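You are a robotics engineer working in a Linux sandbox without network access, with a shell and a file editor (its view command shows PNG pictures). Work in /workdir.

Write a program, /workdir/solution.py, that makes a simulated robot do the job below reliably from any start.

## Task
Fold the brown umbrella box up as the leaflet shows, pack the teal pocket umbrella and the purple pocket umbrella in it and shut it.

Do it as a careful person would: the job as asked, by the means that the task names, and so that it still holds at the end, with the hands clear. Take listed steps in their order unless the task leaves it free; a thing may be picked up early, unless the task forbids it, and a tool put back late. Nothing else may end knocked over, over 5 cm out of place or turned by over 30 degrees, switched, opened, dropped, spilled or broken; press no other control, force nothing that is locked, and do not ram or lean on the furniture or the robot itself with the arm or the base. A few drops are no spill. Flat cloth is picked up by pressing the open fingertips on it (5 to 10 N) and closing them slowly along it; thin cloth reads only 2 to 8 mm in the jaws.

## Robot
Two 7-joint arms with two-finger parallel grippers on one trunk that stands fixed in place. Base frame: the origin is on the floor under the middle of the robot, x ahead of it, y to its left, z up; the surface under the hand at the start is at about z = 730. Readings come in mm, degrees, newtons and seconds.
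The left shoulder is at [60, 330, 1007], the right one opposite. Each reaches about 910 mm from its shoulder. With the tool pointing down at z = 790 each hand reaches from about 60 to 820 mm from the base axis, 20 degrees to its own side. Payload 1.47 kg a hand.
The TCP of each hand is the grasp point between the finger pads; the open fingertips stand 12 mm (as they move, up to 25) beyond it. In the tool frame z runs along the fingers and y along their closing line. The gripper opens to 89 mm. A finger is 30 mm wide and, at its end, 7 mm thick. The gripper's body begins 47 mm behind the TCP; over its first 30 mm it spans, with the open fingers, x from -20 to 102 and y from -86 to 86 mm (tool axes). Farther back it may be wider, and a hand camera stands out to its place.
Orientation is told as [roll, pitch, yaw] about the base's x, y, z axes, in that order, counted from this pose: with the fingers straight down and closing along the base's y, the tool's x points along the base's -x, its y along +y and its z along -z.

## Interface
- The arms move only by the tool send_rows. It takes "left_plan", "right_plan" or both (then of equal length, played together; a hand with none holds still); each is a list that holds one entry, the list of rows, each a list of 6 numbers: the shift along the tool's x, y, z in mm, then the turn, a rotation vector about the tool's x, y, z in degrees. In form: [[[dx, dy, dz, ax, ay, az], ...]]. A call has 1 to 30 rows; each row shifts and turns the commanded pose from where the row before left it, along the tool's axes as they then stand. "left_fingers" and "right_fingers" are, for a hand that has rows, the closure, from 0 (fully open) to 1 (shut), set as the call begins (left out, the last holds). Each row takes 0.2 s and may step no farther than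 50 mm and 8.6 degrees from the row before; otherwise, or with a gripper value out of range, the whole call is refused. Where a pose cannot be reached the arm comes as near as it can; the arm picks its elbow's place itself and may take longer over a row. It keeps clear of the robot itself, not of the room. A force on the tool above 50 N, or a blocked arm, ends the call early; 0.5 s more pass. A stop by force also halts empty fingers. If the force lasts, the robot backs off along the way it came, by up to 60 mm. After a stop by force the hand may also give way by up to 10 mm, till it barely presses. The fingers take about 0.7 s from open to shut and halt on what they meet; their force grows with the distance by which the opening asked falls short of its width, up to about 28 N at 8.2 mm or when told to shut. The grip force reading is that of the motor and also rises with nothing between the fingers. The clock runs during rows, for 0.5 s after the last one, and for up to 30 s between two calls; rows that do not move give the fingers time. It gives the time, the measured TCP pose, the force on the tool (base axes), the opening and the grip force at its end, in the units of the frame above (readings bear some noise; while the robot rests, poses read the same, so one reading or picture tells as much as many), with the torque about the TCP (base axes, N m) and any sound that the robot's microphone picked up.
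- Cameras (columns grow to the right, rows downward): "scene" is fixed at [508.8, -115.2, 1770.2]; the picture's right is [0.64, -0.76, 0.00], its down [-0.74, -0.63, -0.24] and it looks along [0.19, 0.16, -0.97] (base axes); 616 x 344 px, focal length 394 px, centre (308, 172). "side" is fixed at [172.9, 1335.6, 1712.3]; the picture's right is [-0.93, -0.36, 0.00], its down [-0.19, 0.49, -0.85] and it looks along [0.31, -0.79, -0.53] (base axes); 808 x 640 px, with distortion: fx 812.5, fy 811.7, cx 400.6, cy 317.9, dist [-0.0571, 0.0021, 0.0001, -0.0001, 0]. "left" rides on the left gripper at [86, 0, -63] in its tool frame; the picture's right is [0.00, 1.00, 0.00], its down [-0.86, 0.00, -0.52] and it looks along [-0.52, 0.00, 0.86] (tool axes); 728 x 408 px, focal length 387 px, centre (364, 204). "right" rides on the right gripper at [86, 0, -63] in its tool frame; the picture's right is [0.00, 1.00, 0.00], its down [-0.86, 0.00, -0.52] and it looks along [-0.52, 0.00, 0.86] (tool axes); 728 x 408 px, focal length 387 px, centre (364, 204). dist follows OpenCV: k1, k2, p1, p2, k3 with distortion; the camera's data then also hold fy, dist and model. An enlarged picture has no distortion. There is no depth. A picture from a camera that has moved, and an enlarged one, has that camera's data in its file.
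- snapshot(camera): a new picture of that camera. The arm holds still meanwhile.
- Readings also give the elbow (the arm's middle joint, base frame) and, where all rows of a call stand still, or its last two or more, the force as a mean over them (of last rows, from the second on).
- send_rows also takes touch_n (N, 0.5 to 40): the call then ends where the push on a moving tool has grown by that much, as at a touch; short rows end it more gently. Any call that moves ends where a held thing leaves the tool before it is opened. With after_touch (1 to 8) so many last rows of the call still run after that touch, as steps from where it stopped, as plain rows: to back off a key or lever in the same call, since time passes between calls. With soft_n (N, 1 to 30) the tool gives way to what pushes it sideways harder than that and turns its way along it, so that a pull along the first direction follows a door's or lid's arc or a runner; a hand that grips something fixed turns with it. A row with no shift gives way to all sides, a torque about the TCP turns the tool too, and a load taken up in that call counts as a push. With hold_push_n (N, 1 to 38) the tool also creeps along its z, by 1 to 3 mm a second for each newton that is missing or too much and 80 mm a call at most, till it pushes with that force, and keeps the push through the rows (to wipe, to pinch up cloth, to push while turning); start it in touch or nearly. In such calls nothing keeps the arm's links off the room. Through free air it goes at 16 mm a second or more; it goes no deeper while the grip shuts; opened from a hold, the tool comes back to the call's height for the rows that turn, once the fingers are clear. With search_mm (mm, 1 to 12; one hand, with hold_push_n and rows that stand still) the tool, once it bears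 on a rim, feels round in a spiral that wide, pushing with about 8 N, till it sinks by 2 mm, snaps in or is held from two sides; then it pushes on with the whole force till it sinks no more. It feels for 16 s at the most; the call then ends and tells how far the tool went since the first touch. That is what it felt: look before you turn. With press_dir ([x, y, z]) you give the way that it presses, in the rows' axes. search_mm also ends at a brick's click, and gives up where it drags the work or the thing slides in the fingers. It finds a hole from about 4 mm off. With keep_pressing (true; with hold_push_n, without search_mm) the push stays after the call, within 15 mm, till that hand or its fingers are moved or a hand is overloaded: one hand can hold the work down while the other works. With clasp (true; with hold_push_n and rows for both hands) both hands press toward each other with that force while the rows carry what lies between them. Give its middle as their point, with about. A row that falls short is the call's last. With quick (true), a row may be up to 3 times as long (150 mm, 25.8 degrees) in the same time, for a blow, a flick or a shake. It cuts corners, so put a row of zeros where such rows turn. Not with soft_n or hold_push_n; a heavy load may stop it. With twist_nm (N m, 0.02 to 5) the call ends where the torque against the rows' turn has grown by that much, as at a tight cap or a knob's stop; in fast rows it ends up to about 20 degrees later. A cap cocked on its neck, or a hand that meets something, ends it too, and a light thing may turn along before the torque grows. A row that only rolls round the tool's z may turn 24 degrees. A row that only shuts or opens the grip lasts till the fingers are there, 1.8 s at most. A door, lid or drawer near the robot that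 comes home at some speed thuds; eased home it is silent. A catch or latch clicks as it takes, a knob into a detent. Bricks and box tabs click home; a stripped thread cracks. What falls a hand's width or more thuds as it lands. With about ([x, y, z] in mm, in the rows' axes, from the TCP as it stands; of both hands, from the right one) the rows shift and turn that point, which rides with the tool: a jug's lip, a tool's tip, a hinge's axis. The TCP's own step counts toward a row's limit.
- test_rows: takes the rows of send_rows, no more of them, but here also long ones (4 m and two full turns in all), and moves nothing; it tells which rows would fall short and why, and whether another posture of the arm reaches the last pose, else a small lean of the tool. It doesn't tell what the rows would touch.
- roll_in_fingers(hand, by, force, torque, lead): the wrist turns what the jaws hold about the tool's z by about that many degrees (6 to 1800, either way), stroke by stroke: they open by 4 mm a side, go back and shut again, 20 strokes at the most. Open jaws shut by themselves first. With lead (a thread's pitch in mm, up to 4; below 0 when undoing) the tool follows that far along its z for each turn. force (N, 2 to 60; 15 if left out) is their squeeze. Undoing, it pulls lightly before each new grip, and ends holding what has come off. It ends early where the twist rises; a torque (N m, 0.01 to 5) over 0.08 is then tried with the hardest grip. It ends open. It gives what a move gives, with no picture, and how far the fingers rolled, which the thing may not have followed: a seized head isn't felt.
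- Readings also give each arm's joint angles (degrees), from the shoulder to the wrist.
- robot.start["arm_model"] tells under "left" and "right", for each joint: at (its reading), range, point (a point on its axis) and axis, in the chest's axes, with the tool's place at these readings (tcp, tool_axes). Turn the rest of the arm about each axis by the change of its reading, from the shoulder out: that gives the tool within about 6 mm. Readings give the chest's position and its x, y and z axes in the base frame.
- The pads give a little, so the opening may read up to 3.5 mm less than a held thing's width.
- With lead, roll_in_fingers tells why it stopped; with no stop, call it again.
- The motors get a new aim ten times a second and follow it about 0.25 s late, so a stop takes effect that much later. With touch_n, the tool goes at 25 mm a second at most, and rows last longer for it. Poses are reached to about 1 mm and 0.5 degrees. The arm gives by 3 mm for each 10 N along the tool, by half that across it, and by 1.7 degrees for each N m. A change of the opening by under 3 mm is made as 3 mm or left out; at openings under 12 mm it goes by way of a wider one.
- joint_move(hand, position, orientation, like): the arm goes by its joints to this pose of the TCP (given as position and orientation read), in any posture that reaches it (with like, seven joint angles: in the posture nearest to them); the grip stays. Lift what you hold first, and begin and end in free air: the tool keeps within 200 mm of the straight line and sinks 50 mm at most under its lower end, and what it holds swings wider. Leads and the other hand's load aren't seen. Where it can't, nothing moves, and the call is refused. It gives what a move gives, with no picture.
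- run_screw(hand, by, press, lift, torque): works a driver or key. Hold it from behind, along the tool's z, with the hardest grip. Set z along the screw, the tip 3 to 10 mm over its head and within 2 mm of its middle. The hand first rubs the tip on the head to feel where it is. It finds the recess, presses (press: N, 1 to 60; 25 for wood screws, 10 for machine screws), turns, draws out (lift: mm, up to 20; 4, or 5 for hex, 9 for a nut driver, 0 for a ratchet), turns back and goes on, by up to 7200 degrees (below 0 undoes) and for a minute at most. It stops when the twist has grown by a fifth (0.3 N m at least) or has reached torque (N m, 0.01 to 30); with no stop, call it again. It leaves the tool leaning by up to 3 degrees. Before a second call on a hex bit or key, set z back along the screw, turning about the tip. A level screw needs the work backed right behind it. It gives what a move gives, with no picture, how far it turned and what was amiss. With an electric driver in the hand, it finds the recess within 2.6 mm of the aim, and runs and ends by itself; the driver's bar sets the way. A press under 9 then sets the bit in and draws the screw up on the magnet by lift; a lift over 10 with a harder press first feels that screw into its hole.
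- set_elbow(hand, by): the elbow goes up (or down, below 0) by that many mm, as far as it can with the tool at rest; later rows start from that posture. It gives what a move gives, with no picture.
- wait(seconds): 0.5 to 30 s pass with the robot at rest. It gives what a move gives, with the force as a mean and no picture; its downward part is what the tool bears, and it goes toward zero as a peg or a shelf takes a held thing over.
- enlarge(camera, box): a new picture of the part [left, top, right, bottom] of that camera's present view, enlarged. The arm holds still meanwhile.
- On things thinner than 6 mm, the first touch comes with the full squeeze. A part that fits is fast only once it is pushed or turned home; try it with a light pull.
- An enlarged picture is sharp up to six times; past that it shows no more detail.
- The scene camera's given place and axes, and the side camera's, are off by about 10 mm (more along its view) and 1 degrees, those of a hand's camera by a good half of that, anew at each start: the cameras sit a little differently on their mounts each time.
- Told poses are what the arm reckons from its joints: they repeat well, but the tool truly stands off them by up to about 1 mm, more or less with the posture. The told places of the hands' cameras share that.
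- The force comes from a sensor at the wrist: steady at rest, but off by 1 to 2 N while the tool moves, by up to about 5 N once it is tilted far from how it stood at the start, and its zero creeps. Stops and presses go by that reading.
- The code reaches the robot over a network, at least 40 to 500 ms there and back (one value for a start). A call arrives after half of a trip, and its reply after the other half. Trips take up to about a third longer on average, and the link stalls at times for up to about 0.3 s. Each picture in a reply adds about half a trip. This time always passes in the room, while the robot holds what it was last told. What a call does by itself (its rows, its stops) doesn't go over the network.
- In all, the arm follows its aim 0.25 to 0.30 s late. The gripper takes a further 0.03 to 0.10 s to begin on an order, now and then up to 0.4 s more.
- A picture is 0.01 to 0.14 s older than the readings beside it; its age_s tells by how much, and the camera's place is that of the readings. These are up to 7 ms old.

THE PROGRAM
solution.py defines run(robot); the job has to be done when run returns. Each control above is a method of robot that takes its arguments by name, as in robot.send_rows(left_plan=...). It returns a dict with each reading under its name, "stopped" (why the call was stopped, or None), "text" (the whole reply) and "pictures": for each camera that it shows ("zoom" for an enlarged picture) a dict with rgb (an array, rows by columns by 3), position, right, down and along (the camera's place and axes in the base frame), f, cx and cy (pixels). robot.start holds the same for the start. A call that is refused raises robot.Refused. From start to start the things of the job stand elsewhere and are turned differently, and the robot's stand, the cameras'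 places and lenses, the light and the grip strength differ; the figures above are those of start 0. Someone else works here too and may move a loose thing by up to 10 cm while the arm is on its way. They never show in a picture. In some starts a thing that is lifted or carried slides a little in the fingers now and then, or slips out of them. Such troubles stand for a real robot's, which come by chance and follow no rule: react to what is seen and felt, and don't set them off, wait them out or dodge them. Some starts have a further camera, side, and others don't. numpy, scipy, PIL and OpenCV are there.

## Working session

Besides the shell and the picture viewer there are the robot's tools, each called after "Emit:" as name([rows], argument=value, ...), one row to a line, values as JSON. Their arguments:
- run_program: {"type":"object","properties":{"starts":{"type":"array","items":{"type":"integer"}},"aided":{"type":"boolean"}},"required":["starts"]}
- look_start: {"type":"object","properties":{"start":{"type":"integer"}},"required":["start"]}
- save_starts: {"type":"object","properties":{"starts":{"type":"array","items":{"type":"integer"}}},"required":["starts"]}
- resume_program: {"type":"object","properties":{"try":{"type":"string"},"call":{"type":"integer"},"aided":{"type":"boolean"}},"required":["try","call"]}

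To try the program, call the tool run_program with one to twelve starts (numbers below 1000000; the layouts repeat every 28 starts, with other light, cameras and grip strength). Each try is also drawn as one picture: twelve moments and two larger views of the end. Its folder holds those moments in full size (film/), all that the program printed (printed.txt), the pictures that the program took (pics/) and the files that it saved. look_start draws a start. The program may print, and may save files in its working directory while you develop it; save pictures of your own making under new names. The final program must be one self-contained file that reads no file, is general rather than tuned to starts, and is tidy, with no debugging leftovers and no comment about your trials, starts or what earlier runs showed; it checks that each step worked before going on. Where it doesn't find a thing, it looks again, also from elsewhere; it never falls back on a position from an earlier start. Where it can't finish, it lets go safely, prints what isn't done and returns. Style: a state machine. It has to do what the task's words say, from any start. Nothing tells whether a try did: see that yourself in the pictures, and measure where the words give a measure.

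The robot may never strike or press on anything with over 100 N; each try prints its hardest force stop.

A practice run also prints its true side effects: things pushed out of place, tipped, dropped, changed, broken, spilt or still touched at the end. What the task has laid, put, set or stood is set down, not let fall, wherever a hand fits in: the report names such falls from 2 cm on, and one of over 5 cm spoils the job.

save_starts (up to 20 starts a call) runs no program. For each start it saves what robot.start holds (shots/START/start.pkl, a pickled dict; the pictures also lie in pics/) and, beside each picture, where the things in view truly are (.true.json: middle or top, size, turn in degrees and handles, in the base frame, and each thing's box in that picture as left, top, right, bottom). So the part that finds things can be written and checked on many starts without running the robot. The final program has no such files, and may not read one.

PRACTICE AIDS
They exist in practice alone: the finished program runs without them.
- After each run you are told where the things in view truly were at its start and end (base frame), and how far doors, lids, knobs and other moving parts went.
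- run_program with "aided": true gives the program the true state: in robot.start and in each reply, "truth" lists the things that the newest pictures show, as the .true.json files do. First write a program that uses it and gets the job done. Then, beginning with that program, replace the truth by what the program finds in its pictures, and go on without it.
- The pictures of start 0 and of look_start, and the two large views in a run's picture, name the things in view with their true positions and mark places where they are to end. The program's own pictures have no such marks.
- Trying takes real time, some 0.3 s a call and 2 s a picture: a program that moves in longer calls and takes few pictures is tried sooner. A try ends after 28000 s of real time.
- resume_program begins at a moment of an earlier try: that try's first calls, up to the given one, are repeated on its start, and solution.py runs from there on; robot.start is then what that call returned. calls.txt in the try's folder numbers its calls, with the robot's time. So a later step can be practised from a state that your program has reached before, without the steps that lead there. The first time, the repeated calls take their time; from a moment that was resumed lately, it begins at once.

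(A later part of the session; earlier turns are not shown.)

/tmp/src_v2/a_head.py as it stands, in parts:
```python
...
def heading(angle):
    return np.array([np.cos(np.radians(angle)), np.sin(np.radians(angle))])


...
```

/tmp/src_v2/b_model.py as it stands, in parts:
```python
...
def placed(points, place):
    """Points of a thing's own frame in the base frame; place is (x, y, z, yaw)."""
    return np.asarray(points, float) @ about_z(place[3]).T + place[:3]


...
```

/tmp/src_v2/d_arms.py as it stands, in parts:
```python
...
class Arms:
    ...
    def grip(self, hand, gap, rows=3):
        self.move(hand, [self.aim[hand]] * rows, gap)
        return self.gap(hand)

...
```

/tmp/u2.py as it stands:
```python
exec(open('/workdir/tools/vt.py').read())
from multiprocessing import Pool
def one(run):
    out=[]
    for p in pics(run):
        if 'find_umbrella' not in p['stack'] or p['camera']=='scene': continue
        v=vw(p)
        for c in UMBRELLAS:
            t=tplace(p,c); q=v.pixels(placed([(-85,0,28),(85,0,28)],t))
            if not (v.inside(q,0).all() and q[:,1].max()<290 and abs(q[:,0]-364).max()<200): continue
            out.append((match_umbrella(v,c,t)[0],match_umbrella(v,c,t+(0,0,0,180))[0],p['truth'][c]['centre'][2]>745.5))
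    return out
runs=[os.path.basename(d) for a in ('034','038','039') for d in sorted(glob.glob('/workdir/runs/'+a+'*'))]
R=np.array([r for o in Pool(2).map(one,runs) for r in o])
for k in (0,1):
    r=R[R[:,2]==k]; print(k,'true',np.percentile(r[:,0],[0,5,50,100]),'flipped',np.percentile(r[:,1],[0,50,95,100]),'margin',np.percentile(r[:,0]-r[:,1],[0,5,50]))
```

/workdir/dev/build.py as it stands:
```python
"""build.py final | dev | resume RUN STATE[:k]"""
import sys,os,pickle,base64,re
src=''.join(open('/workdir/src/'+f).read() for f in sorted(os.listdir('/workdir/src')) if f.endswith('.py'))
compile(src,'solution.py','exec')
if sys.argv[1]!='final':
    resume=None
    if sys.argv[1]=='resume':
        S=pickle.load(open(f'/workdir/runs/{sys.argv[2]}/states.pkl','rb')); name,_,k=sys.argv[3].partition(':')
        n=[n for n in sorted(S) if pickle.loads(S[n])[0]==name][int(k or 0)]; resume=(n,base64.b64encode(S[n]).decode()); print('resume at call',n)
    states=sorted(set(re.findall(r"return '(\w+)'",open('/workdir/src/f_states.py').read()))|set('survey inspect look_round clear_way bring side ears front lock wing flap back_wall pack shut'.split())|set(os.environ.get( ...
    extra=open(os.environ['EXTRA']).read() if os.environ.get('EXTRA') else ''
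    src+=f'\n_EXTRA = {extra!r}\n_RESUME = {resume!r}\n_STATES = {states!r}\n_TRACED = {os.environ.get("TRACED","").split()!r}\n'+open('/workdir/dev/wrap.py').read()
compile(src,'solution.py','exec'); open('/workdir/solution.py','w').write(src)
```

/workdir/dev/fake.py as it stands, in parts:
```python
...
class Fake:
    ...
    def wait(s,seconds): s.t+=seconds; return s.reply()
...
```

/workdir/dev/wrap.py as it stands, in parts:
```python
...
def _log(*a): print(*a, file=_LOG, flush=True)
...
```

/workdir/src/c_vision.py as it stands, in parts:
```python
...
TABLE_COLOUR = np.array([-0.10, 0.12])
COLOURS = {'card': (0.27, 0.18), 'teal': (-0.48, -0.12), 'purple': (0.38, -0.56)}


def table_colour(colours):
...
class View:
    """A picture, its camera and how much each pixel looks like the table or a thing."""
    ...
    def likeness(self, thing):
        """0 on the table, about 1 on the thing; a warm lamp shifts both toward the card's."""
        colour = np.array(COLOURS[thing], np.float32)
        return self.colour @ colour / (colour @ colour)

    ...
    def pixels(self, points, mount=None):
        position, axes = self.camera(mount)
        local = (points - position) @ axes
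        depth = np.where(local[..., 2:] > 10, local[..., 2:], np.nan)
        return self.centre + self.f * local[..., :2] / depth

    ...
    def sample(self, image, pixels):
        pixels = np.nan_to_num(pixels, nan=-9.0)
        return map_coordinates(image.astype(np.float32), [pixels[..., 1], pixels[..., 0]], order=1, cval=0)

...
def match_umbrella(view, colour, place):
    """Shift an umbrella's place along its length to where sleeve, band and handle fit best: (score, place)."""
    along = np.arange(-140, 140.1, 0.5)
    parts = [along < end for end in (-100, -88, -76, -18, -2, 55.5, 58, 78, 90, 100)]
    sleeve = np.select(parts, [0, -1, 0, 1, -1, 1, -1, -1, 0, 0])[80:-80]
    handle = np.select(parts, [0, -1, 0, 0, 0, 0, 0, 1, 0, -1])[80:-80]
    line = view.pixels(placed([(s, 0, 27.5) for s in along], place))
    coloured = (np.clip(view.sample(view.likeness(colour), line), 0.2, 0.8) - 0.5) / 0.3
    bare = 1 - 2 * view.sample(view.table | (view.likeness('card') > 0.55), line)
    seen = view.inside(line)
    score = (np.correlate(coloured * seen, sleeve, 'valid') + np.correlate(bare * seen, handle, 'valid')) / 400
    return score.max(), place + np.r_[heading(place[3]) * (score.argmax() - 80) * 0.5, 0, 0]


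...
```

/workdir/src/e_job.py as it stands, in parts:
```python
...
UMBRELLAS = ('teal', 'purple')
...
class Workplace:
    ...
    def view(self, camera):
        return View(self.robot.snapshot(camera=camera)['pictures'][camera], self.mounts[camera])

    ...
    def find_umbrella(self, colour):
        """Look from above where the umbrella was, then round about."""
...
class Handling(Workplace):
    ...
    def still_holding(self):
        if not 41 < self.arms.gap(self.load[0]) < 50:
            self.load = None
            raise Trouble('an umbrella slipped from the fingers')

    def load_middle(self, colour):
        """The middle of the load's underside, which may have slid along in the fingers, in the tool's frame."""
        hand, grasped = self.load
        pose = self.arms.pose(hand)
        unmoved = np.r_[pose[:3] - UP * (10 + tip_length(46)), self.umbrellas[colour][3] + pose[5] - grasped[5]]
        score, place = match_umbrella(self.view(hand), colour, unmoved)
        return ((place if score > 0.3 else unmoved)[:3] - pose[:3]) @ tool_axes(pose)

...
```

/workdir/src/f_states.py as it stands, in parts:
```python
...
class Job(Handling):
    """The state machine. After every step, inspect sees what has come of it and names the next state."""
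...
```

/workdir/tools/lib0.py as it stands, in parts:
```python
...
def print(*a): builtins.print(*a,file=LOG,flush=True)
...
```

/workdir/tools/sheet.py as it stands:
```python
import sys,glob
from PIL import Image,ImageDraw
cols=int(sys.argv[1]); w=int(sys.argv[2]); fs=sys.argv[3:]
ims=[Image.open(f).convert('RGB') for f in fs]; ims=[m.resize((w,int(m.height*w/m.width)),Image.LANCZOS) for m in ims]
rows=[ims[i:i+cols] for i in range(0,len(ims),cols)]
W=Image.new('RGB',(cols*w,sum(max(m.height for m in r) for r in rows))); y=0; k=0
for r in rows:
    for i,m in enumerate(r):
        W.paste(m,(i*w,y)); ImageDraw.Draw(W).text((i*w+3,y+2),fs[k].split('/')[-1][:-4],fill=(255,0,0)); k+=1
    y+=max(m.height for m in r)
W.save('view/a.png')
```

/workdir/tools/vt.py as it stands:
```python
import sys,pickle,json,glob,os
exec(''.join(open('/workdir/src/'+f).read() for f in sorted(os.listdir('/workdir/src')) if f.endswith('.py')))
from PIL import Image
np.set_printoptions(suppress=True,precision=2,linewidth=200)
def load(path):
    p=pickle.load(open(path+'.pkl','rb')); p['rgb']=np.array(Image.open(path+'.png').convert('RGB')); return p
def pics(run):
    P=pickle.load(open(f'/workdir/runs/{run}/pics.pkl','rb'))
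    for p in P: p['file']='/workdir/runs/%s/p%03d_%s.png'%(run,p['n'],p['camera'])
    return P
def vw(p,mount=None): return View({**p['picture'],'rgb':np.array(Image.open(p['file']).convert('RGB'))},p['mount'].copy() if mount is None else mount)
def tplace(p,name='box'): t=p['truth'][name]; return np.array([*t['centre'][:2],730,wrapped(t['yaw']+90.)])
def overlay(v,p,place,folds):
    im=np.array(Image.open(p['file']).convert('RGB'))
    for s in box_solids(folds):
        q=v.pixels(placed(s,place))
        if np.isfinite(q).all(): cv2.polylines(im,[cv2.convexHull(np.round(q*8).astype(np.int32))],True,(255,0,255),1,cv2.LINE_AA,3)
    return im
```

```bash
cd /workdir && grep -v " pic \|^find_box\|^let_go\|   fit " runs/040_start1011/log.txt | cut -c1-150 | awk '/==== shut/{exit} 1' | grep -v "g89 *$" | head -120
```

```text
==== pack call 261 t0 cpu1 purple
grasp(purple)
find_umbrella(purple)
   #262 t582 L -100.5,0.5,176.3 F0.1,0.7,0.0 g89 R 391.2,133.9,186.4 F0.2,-0.1,-0.1 g89 bw=46 f=68 fw=89 iw=94 lbe=89 lfe=90 ls=89 lwg=85 lid=5 rbe=90
   -> [ 607.6 -342.3  729.9   36.8] err 0.1,0.8/-0.2
   #264 t586 R 378.1,110.4,58.4 F0.1,0.2,-0.1 g70 
   #265 t588 R 378.3,110.6,13.8 F0.2,-0.1,-0.3 g70 
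   #266 t590 R 378.4,110.3,8.8 F0.2,-0.1,-0.2 g46 purple=607,-343,744/37/0
carry(520,22,763,0,0,-181)
   #267 t595 L -232.3,-1.8,176.2 F0.3,0.9,0.3 g89 R 28.4,-0.7,186.0 F0.4,0.0,-2.3 g46 purple=497,22,921/-1/0
   #268 t597 R 29.1,-0.8,69.0 F0.3,0.2,-1.7 g46 purple=496,22,804/-1/0
   MIDDLE [-22.1   0.   33.1] true [-23.2  -0.   32.1]
   #270 t599 R 28.7,21.3,66.8 F0.2,0.0,-2.1 g46 purple=518,22,802/-1/0
   #271 t601 R 29.4,22.1,25.4 F0.4,0.0,-2.0 g46 purple=519,21,761/-1/0
   #272 t603 R 41.8,21.7,25.6 F0.4,-0.1,-2.0 g46 bw=45 lbe=85 rbe=86 box=520,49,731/-91/0 purple=519,9,761/-1/0
set_down(542,9,753,0,0,-181)
   #273 t605 R 41.7,22.2,11.8 F0.7,-0.7,-0.1 g46 STOP touch purple=519,9,747/-1/0
   #274 t607 R 41.7,22.2,12.6 F0.3,-0.2,-0.5 g51 
   #275 t608 R 42.3,21.2,57.3 F0.3,-0.2,-0.6 g51 
   #276 t610 R 42.2,21.9,187.8 F0.2,0.1,-0.5 g51 
==== look_round call 276 t610 cpu1 purple
find_umbrella(teal)
   #277 t614 L -150.5,115.8,187.9 F0.3,0.6,0.1 g89 R 216.5,0.1,197.4 F0.1,-0.1,-0.5 g51 
   -> [598.4 198.6 729.9 359.4] err 0.4,-0.4/-0.6
find_umbrella(purple)
   #279 t616 L 40.6,41.2,188.7 F0.2,0.5,0.0 g89 R 301.9,1.2,197.0 F0.0,0.0,-0.1 g51 
   -> [518.1   7.5 729.9 358.9] err -0.8,-1.5/-0.1
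==== inspect call 283 t620 cpu2 J 26,8,-5,116,1,56,110 | 39,4,-20,115,2,61,109
==== pack call 286 t623 cpu2 teal
grasp(teal)
find_umbrella(teal)
   -> [598.5 198.5 729.9 359.3] err 0.5,-0.5/-0.7
   #289 t630 L -151.2,61.4,59.7 F0.6,0.6,0.3 g70 
   #290 t633 L -151.4,61.8,14.4 F0.4,0.6,0.2 g70 
   #291 t635 L -151.3,61.8,10.1 F0.3,0.6,0.3 g46 
carry(521,65,763,0,0,179)
   #292 t638 L -16.1,0.4,76.0 F0.3,0.7,-1.6 g46 R 244.9,0.5,207.1 F0.2,0.0,-0.5 g89 teal=534,65,810/-1/0
   #293 t639 L -15.7,-0.0,70.4 F0.1,0.7,-1.3 g46 teal=534,65,804/-1/0
   MIDDLE [ 0.1  0.1 33.1] true [13.1 -0.9 33.5]
   #295 t640 L -16.1,0.4,68.0 F0.3,0.7,-1.4 g46 teal=534,65,802/-1/0
   #296 t643 L -16.1,0.1,32.1 F0.2,0.6,-1.4 g46 teal=534,65,766/-1/0
   #297 t644 L -22.3,0.1,32.4 F0.6,0.6,-1.6 g46 box=520,50,731/-91/0 teal=534,71,766/-1/0
set_down(521,72,753,0,0,179)
   #298 t646 L -23.0,0.4,13.0 F0.4,0.6,0.2 g46 STOP touch bw=44 box=520,51,731/-91/0 teal=534,72,747/-1/0 purple=519,10,747/-1/0
   #299 t648 L -22.9,0.3,13.5 F0.6,0.5,-0.2 g50 bw=41 lbe=84 box=520,52,731/-91/0 teal=534,73,747/-1/0 purple=519,11,747/-1/0
   #300 t649 L -22.4,-0.0,58.8 F0.3,0.5,-0.1 g51 bw=40 box=520,56,731/-91/0 teal=534,75,747/-1/0 purple=519,21,747/-1/0
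   #301 t651 L -23.2,-0.0,188.9 F0.2,0.4,0.3 g51 
==== look_round call 301 t651 cpu2 teal
find_umbrella(teal)
   -> [532.2  74.1 729.9 358.4] err -1.8,-1.0/-0.6
find_umbrella(purple)
   -> [517.7  19.5 729.9 358.9] err -1.3,-1.5/-0.1
==== inspect call 308 t659 cpu3 J 27,8,-6,116,1,56,110 | 37,4,-18,115,2,61,110
==== pack call 311 t661 cpu3 teal
grasp(teal)
find_umbrella(teal)
   -> [532.5  74.3 729.9 358.3] err -1.5,-0.8/-0.7
   #314 t668 L -18.7,11.3,55.2 F0.1,0.3,-0.1 g53 
   #315 t671 L -18.2,12.0,25.4 F0.1,0.6,0.0 g53 STOP touch box=520,57,731/-91/0 teal=534,76,747/-1/0 purple=519,20,747/-1/0
TROUBLE in grasp the fingers did not get down beside the teal umbrella
get_clear()
   #316 t672 L -18.3,11.3,97.4 F0.3,0.6,0.0 g53 purple=519,21,747/-1/0
==== look_round call 317 t674 cpu3 teal
find_umbrella(teal)
   -> [532.5  75.  729.9 358.5] err -1.5,-1.1/-0.5
find_umbrella(purple)
   -> [517.5  19.  729.9 358.7] err -1.5,-2.0/-0.3
==== inspect call 324 t681 cpu3 J 26,8,-6,116,1,56,109 | 36,5,-16,115,2,61,110
==== pack call 327 t684 cpu4 teal
grasp(teal)
find_umbrella(teal)
   -> [532.2  75.2 729.9 358.6] err -1.7,-0.9/-0.4
   #330 t691 L -18.5,12.1,55.9 F0.1,0.6,0.0 g53 
   #331 t693 L -18.7,11.5,36.8 F0.4,0.4,0.0 g53 STOP touch box=520,58,731/-91/0 teal=534,77,747/-1/0
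TROUBLE in grasp the fingers did not get down beside the teal umbrella
get_clear()
   #332 t694 L -18.8,12.4,97.3 F0.5,0.8,-0.1 g53 
==== look_round call 333 t695 cpu4 teal
find_umbrella(teal)
   -> [532.   75.7 729.9 358.6] err -2.0,-1.4/-0.4
find_umbrella(purple)
   -> [517.6  19.9 729.9 358.8] err -1.4,-1.1/-0.2
==== inspect call 340 t703 cpu4 J 26,7,-6,117,1,56,109 | 34,5,-14,115,2,61,111
==== pack call 343 t706 cpu4 teal
grasp(teal)
find_umbrella(teal)
   -> [532.2  75.9 729.9 358.6] err -1.8,-1.2/-0.4
   #346 t713 L -18.8,10.4,55.5 F0.4,0.1,0.2 g53 
   #347 t715 L -18.6,11.3,23.8 F1.2,0.4,-0.7 g53 STOP touch box=520,58,731/-90/0 teal=533,77,747/-1/0 purple=518,21,747/-1/0
   #348 t717 L -18.6,10.5,23.3 F0.0,0.8,0.2 g44 box=519,58,731/-90/0 teal=532,76,747/-1/0
carry(520,73,763,0,0,179)
   #349 t719 L -16.2,-0.9,76.1 F0.4,0.5,-1.7 g44 R 243.7,0.2,207.4 F0.3,0.0,-0.4 g89 teal=521,74,800/-1/0
   #350 t720 L -16.3,-0.6,70.0 F0.2,0.5,-1.7 g44 teal=521,74,794/-1/0
   MIDDLE [ 0.2 -0.1 33.1] true [ 1.2 -0.6 43.3]
   #352 t722 L -15.8,-1.2,68.1 F0.4,0.5,-1.6 g44 teal=520,73,792/-1/0
   #353 t724 L -15.7,-1.5,32.3 F0.3,0.7,-1.5 g44 teal=520,73,756/-1/0
   #354 t726 L -22.8,-1.1,32.9 F0.3,0.7,-1.8 g44 teal=521,81,757/-1/0
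set_down(520,80,753,0,0,179)
   #355 t727 L -22.5,-0.9,23.4 F0.3,0.7,-0.4 g44 STOP touch box=520,58,731/-90/0 teal=521,80,747/-1/0
   #356 t729 L -22.2,-1.0,24.1 F1.0,0.5,0.1 g49 box=519,60,731/-91/0 teal=521,82,747/-1/0 purple=518,23,747/-1/0
   #357 t732 L -22.4,-1.0,69.0 F0.5,0.6,-0.1 g49 lid=4 box=519,61,731/-90/0 teal=521,84,747/-1/0 purple=518,24,747/-1/0
   #358 t733 L -22.2,-0.7,199.0 F0.3,0.5,0.1 g49 
==== look_round call 358 t733 cpu5 teal
find_umbrella(teal)
   -> [519.   82.4 729.9 358.5] err -2.0,-1.6/-0.5
find_umbrella(purple)
   -> [517.1  23.  729.9 358.3] err -0.9,-1.0/-0.7
==== inspect call 365 t742 cpu5 J 26,7,-6,116,1,56,109 | 33,5,-13,114,1,61,111
```

```bash
cd /workdir && python3 tools/sheet.py 3 520 runs/040_start1011/p269_right.png runs/040_start1011/p294_left.png runs/040_start1011/p351_left.png; cat > /tmp/u3.py <<'E'
exec(open('/workdir/tools/vt.py').read())
P=pics('040_start1011')
for n,c in ((269,'purple'),(294,'teal'),(351,'teal')):
    p=[q for q in P if q['n']==n][0]; v=vw(p); t=tplace(p,c); t[2]=p['truth'][c]['centre'][2]-14
    s=np.arange(-105,106,5.); line=v.pixels(placed([(x,0,27.5) for x in s],t))
    print(n,c,t,match_umbrella(v,c,t),match_umbrella(v,c,t+(0,0,0,180))[0])
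    for name,im,k in (('like',v.likeness(c),10),('warm',v.likeness('card'),10),('table',v.table,1)):
        print('  %5s'%name,' '.join('%2.0f'%x for x in v.sample(im,line)*k))
E
python3 /tmp/u3.py
```

```text
269 purple [496.  21. 790.  -1.] (np.float64(0.48934200920164583), array([498.  ,  20.97, 790.  ,  -1.  ])) 0.2502752500027418
   like  0  0  0  0  0  0  0  0  0  0  0  0  0  0  0  0  0  0  0  0  2  7  7  7  7  7  8  8  9  9 10  9 10  4  3  3  3  3  3  1  1  1  0
   warm  0  0  0  0  0  0  0  0  0  0  0  0  0  0  0  0  0  0  0  0  3  2  2  3  3  3  2  2  2  1  1  0 -1 -4 -3 -3 -3 -3 -3  9  7  7  0
  table  0  0  0  0  0  0  0  0  0  0  0  0  0  0  0  0  0  0  0  0  0  0  0  0  0  0  0  0  0  0  0  0  0  0  0  0  0  0  0  0  0  0  0
294 teal [534.  65. 790.  -1.] (np.float64(0.27875413549365474), array([533.  ,  65.02, 790.  ,  -1.  ])) 0.13125413549365475
   like  0  0  0  0  0  0  0  0  0  0  0  0  0  2  3  3  2  2 -5 -5 -5  4  4  4  5  7  9 11 12 12 12 12 -1 -1 -1 -1  0  0  0  0  0  0  0
   warm  0  0  0  0  0  0  0  0  0  0  0  0  0 -3 -4 -3 -3 -2  7  7  7 -5 -5 -5 -6 -9 -12 -15 -17 -18 -17 -17 -0 -0 -0 -0  0  0  0  0  0  0  0
  table  0  0  0  0  0  0  0  0  0  0  0  0  0  1  0  0  0  0  0  0  0  0  0  0  0  0  0  0  0  0  0  0  0  0  0  0  0  0  0  0  0  0  0
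351 teal [521.  74. 780.  -1.] (np.float64(0.3093143196660094), array([520.5 ,  74.01, 780.  ,  -1.  ])) 0.09615998062072321
   like  0  0  0  0  0  0  0  0  0  0  0  0  2  2  3  4  4  4 -5 -5 -5  4  4  5  5  6  6  8 11 12 12 12  3 -1 -1 -1 -1 -1  0  0  0  0  0
   warm  0  0  0  0  0  0  0  0  0  0  0  0 -3 -3 -4 -5 -5 -5  6  7  7 -5 -5 -5 -5 -7 -8 -10 -15 -17 -16 -17 -5 -0  0  0 -0 -0  0  0  0  0  0
  table  0  0  0  0  0  0  0  0  0  0  0  0  1  0  0  0  0  0  0  0  0  0  0  0  0  0  0  0  0  0  0  0  1  0  0  0  0  0  0  0  0  0  0
```

View /workdir/view/a.png

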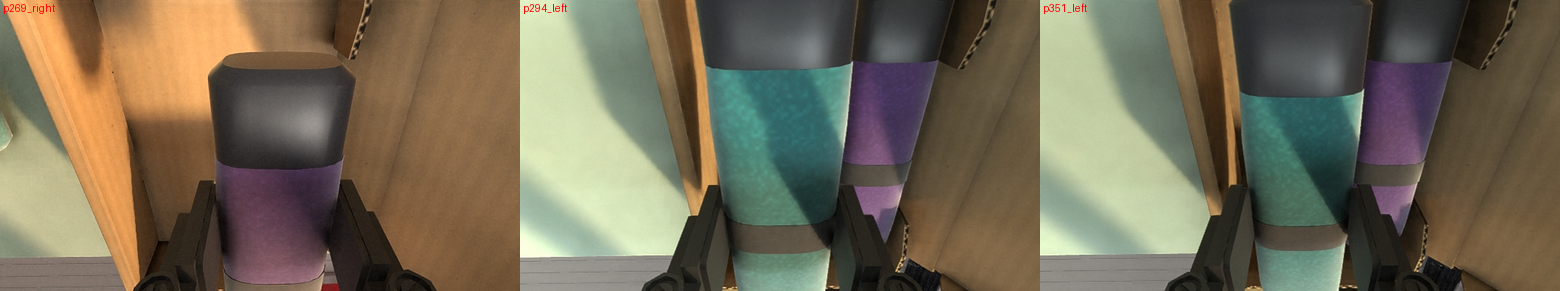

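```bash
cd /workdir && python3 - <<'E'
def sub(f,a,b):
    s=open(f).read(); assert s.count(a)==1,(f,a,s.count(a)); open(f,'w').write(s.replace(a,b))
V='src/c_vision.py'; J='src/e_job.py'
sub(V,"coloured = (np.clip(view.sample(view.likeness(colour), line), 0.2, 0.8) - 0.5) / 0.3","coloured = np.clip(4 * (view.sample(view.likeness(colour), line) - SLEEVE_LEVEL[colour]), -1, 1)")
sub(V,"'purple': (0.38, -0.56)}\n","'purple': (0.38, -0.56)}\nSLEEVE_LEVEL = {'teal': 0.27, 'purple': 0.5}\n")
sub(J,"score > 0.3 else unmoved","score > 0.2 else unmoved")
E
python3 /tmp/u3.py | grep -v "^  "; python3 tools/ureg.py 034 038 039; python3 /tmp/u2.py
cat > /tmp/u4.py <<'E'
exec(open('/workdir/tools/vt.py').read())
import collections
C=collections.Counter(); errs=[]
for d in sorted(glob.glob('/workdir/shots/*')):
    S=pickle.load(open(d+'/start.pkl','rb')); tj=glob.glob(d+'/pics/*scene.true.json')[0]; T=json.load(open(tj)); T=T['things'] if isinstance(T,dict) else T
    v=View(S['pictures']['scene'],np.zeros(10))
    for c in UMBRELLAS:
        t=[x for x in T if x['name'].startswith(c)]
        f=find_umbrella(v,c,730)
        if not t: C['hidden',f is not None]+=1; continue
        C[c,f is not None]+=1
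        if f is not None: errs.append(np.linalg.norm(f[:2]-t[0]['centre'][:2]))
print(C,np.percentile(errs,[50,90,100]))
E
python3 /tmp/u4.py
```

```text
269 purple [496.  21. 790.  -1.] (np.float64(0.5233957043290138), array([498.  ,  20.97, 790.  ,  -1.  ])) 0.2785155922174454
294 teal [534.  65. 790.  -1.] (np.float64(0.4749299621582031), array([533.  ,  65.02, 790.  ,  -1.  ])) 0.3264523257315159
351 teal [521.  74. 780.  -1.] (np.float64(0.552985662072897), array([521.,  74., 780.,  -1.])) 0.3384945623576641
inbox False 130 mean [ 0.4   0.08 -0.16] sd [0.58 0.63 0.4 ] bad 0 none 0
inbox True 174 mean [-1.05  0.08 -0.14] sd [0.6  1.02 0.43] bad 0 none 0
0 true [0.97 1.   1.01 1.02] flipped [0.66 0.69 0.7  0.71] margin [0.27 0.31 0.32]
1 true [0.97 1.   1.01 1.02] flipped [0.64 0.68 0.7  0.71] margin [0.3  0.31 0.33]
Counter({('teal', True): 62, ('purple', True): 56, ('purple', False): 32, ('teal', False): 26}) [17.13 33.75 63.3 ]
```

```bash
cd /workdir && cat > dev/x_disturb.py <<'E'
globals().update(P=P)
_rng=np.random.default_rng(int(abs(sum(P.start['left_position'])*1000+P.start['pictures']['left']['rgb'].sum())))
_kinds=['side','bring','ears','front','lock','wing','flap','back_wall','pack','shut','umb','umb','slip','slip','slip']
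globals().update(_rng=_rng,_PLAN={k:int(_rng.integers(2)) if k in ('side','bring','ears','wing','pack','umb','slip') else 0 for k in _rng.choice(_kinds,4,replace=False)})
_log('PLAN',_PLAN)
def _due(k):
    if k in _PLAN:
        _PLAN[k]-=1
        if _PLAN[k]<0: del _PLAN[k]; return True
def _off():
    o=np.r_[heading(_rng.uniform(0,360))*_rng.uniform(25,100),0,_rng.uniform(-15,15)]; _log('INJECT',P.state,o); return o
globals().update(_due=_due,_off=_off)
def _st(name):
    f=getattr(Job,name)
    def g(self):
        if _due(name): P.state=name; self.box=self.box+_off()
        return f(self)
    setattr(Job,name,g)
for _k in _kinds[:10]: _st(_k)
def _fu(f):
    def g(self,c):
        p=f(self,c)
        if 'grasp' in P.stack and _due('umb'): p=p+_off(); self.umbrellas[c]=p
        return p
    return g
Job.find_umbrella=_fu(Job.find_umbrella)
def _ca(f):
    def g(self,end,height=None):
        if P.state=='pack' and 'get_clear' not in P.stack and _due('slip'):
            hand=self.load[0]; a=self.arms.aim[hand]; k=_rng.uniform(0,1); _log('INJECT slip',k)
            f(self,a+k*(end-a),height); self.arms.grip(hand,56); self.arms.wait(1); self.arms.grip(hand,0); self.still_holding()
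        return f(self,end,height)
    return g
Job.carry=_ca(Job.carry)
E
EXTRA=dev/x_disturb.py python3 dev/build.py dev; python3 dev/fake.py 3 | tail -3
```

```text
Traceback (most recent call last):
  File "/workdir/dev/fake.py", line 57, in <module>
    job.work(); print(i,'t %.0f calls %d pics %d'%(R.t,R.n,R.pics),getattr(job,'first',''),job.lid_side,moved,worst)
    ~~~~~~~~^^
  File "<string>", line 1330, in work
  File "<string>", line 1291, in pack
  File "<string>", line 1004, in load_middle
  File "<string>", line 382, in match_umbrella
AttributeError: 'NoneType' object has no attribute 'pixels'
```

```bash
cd /workdir && sed -n 25,58p dev/fake.py | cut -c1-200
```

```text
                    row=np.array(k[h+'_plan'][0][i]); assert np.linalg.norm(row[:3])<=50 and np.linalg.norm(row[3:])<=8.6,row
                    p,R=s.P[h]; s.P[h]=(p+R@row[:3],R@turned(row[3:])); s.w[h]+=(R@row[3:])[2]
                    if k.get('touch_n') and 'descend' not in names and (s.P[h][0]+s.P[h][1]@[0,0,24])[2]<(741 if 'set_down' in names else 735): s.t+=.5; return s.reply(f"stopped in row {i+1}: the comm
        s.t+=.6; return s.reply()
    def wait(s,seconds): s.t+=seconds; return s.reply()
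    def snapshot(s,camera): s.pics+=1; return {'pictures':{camera:None}}
i=int(sys.argv[1]); T={}
for f in glob.glob(f'/workdir/shots/{i}/pics/*.true.json'):
    for t in json.load(open(f))['things']: T[t['name']]=t
pl=lambda t:np.array([*t['centre'][:2],730,t['yaw']+90.]); B=pl(T['brown umbrella box'])
View=lambda *a:None
search_box=lambda v,f,a,*r:B if not any(f.values()) else a
calibrate=lambda v,p:(B,{h:np.zeros(10) for h in HANDS},True)
fit_box=lambda v,p,f,l:(p,f,True)
better_folds=lambda *a:None
find_table_edge=lambda *a:np.array([B[0]-180,0.])
find_umbrella=lambda v,c,*z:job.umbrellas.get(c,pl(T[c+' pocket umbrella']))
if os.path.exists('/workdir/dev/fake_extra.py'): exec(open('/workdir/dev/fake_extra.py').read())
R=Fake(); job=Job(R); worst={}
mb=Arms.move_both
def mb2(s,paths,*a,**k):
    for h,p in paths.items():
        for q in np.reshape(p,(-1,6)):
            m=spare_reach(h,q)
            if m<0: fn=[f.function for f in inspect.stack()][1:]; key=(h,*[x for x in fn if x not in('move','work','<module>','mb2')]); worst[key]=min(worst.get(key,0),round(m))
    return mb(s,paths,*a,**k)
Arms.move_both=mb2
gr=Job.grasp; moved=[]
def gr2(s,c,*a):
    if 'clear_way' in [f.function for f in inspect.stack()]: moved.append((c,job.step))
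    return gr(s,c,*a)
Job.grasp=gr2
job.work(); print(i,'t %.0f calls %d pics %d'%(R.t,R.n,R.pics),getattr(job,'first',''),job.lid_side,moved,worst)
```

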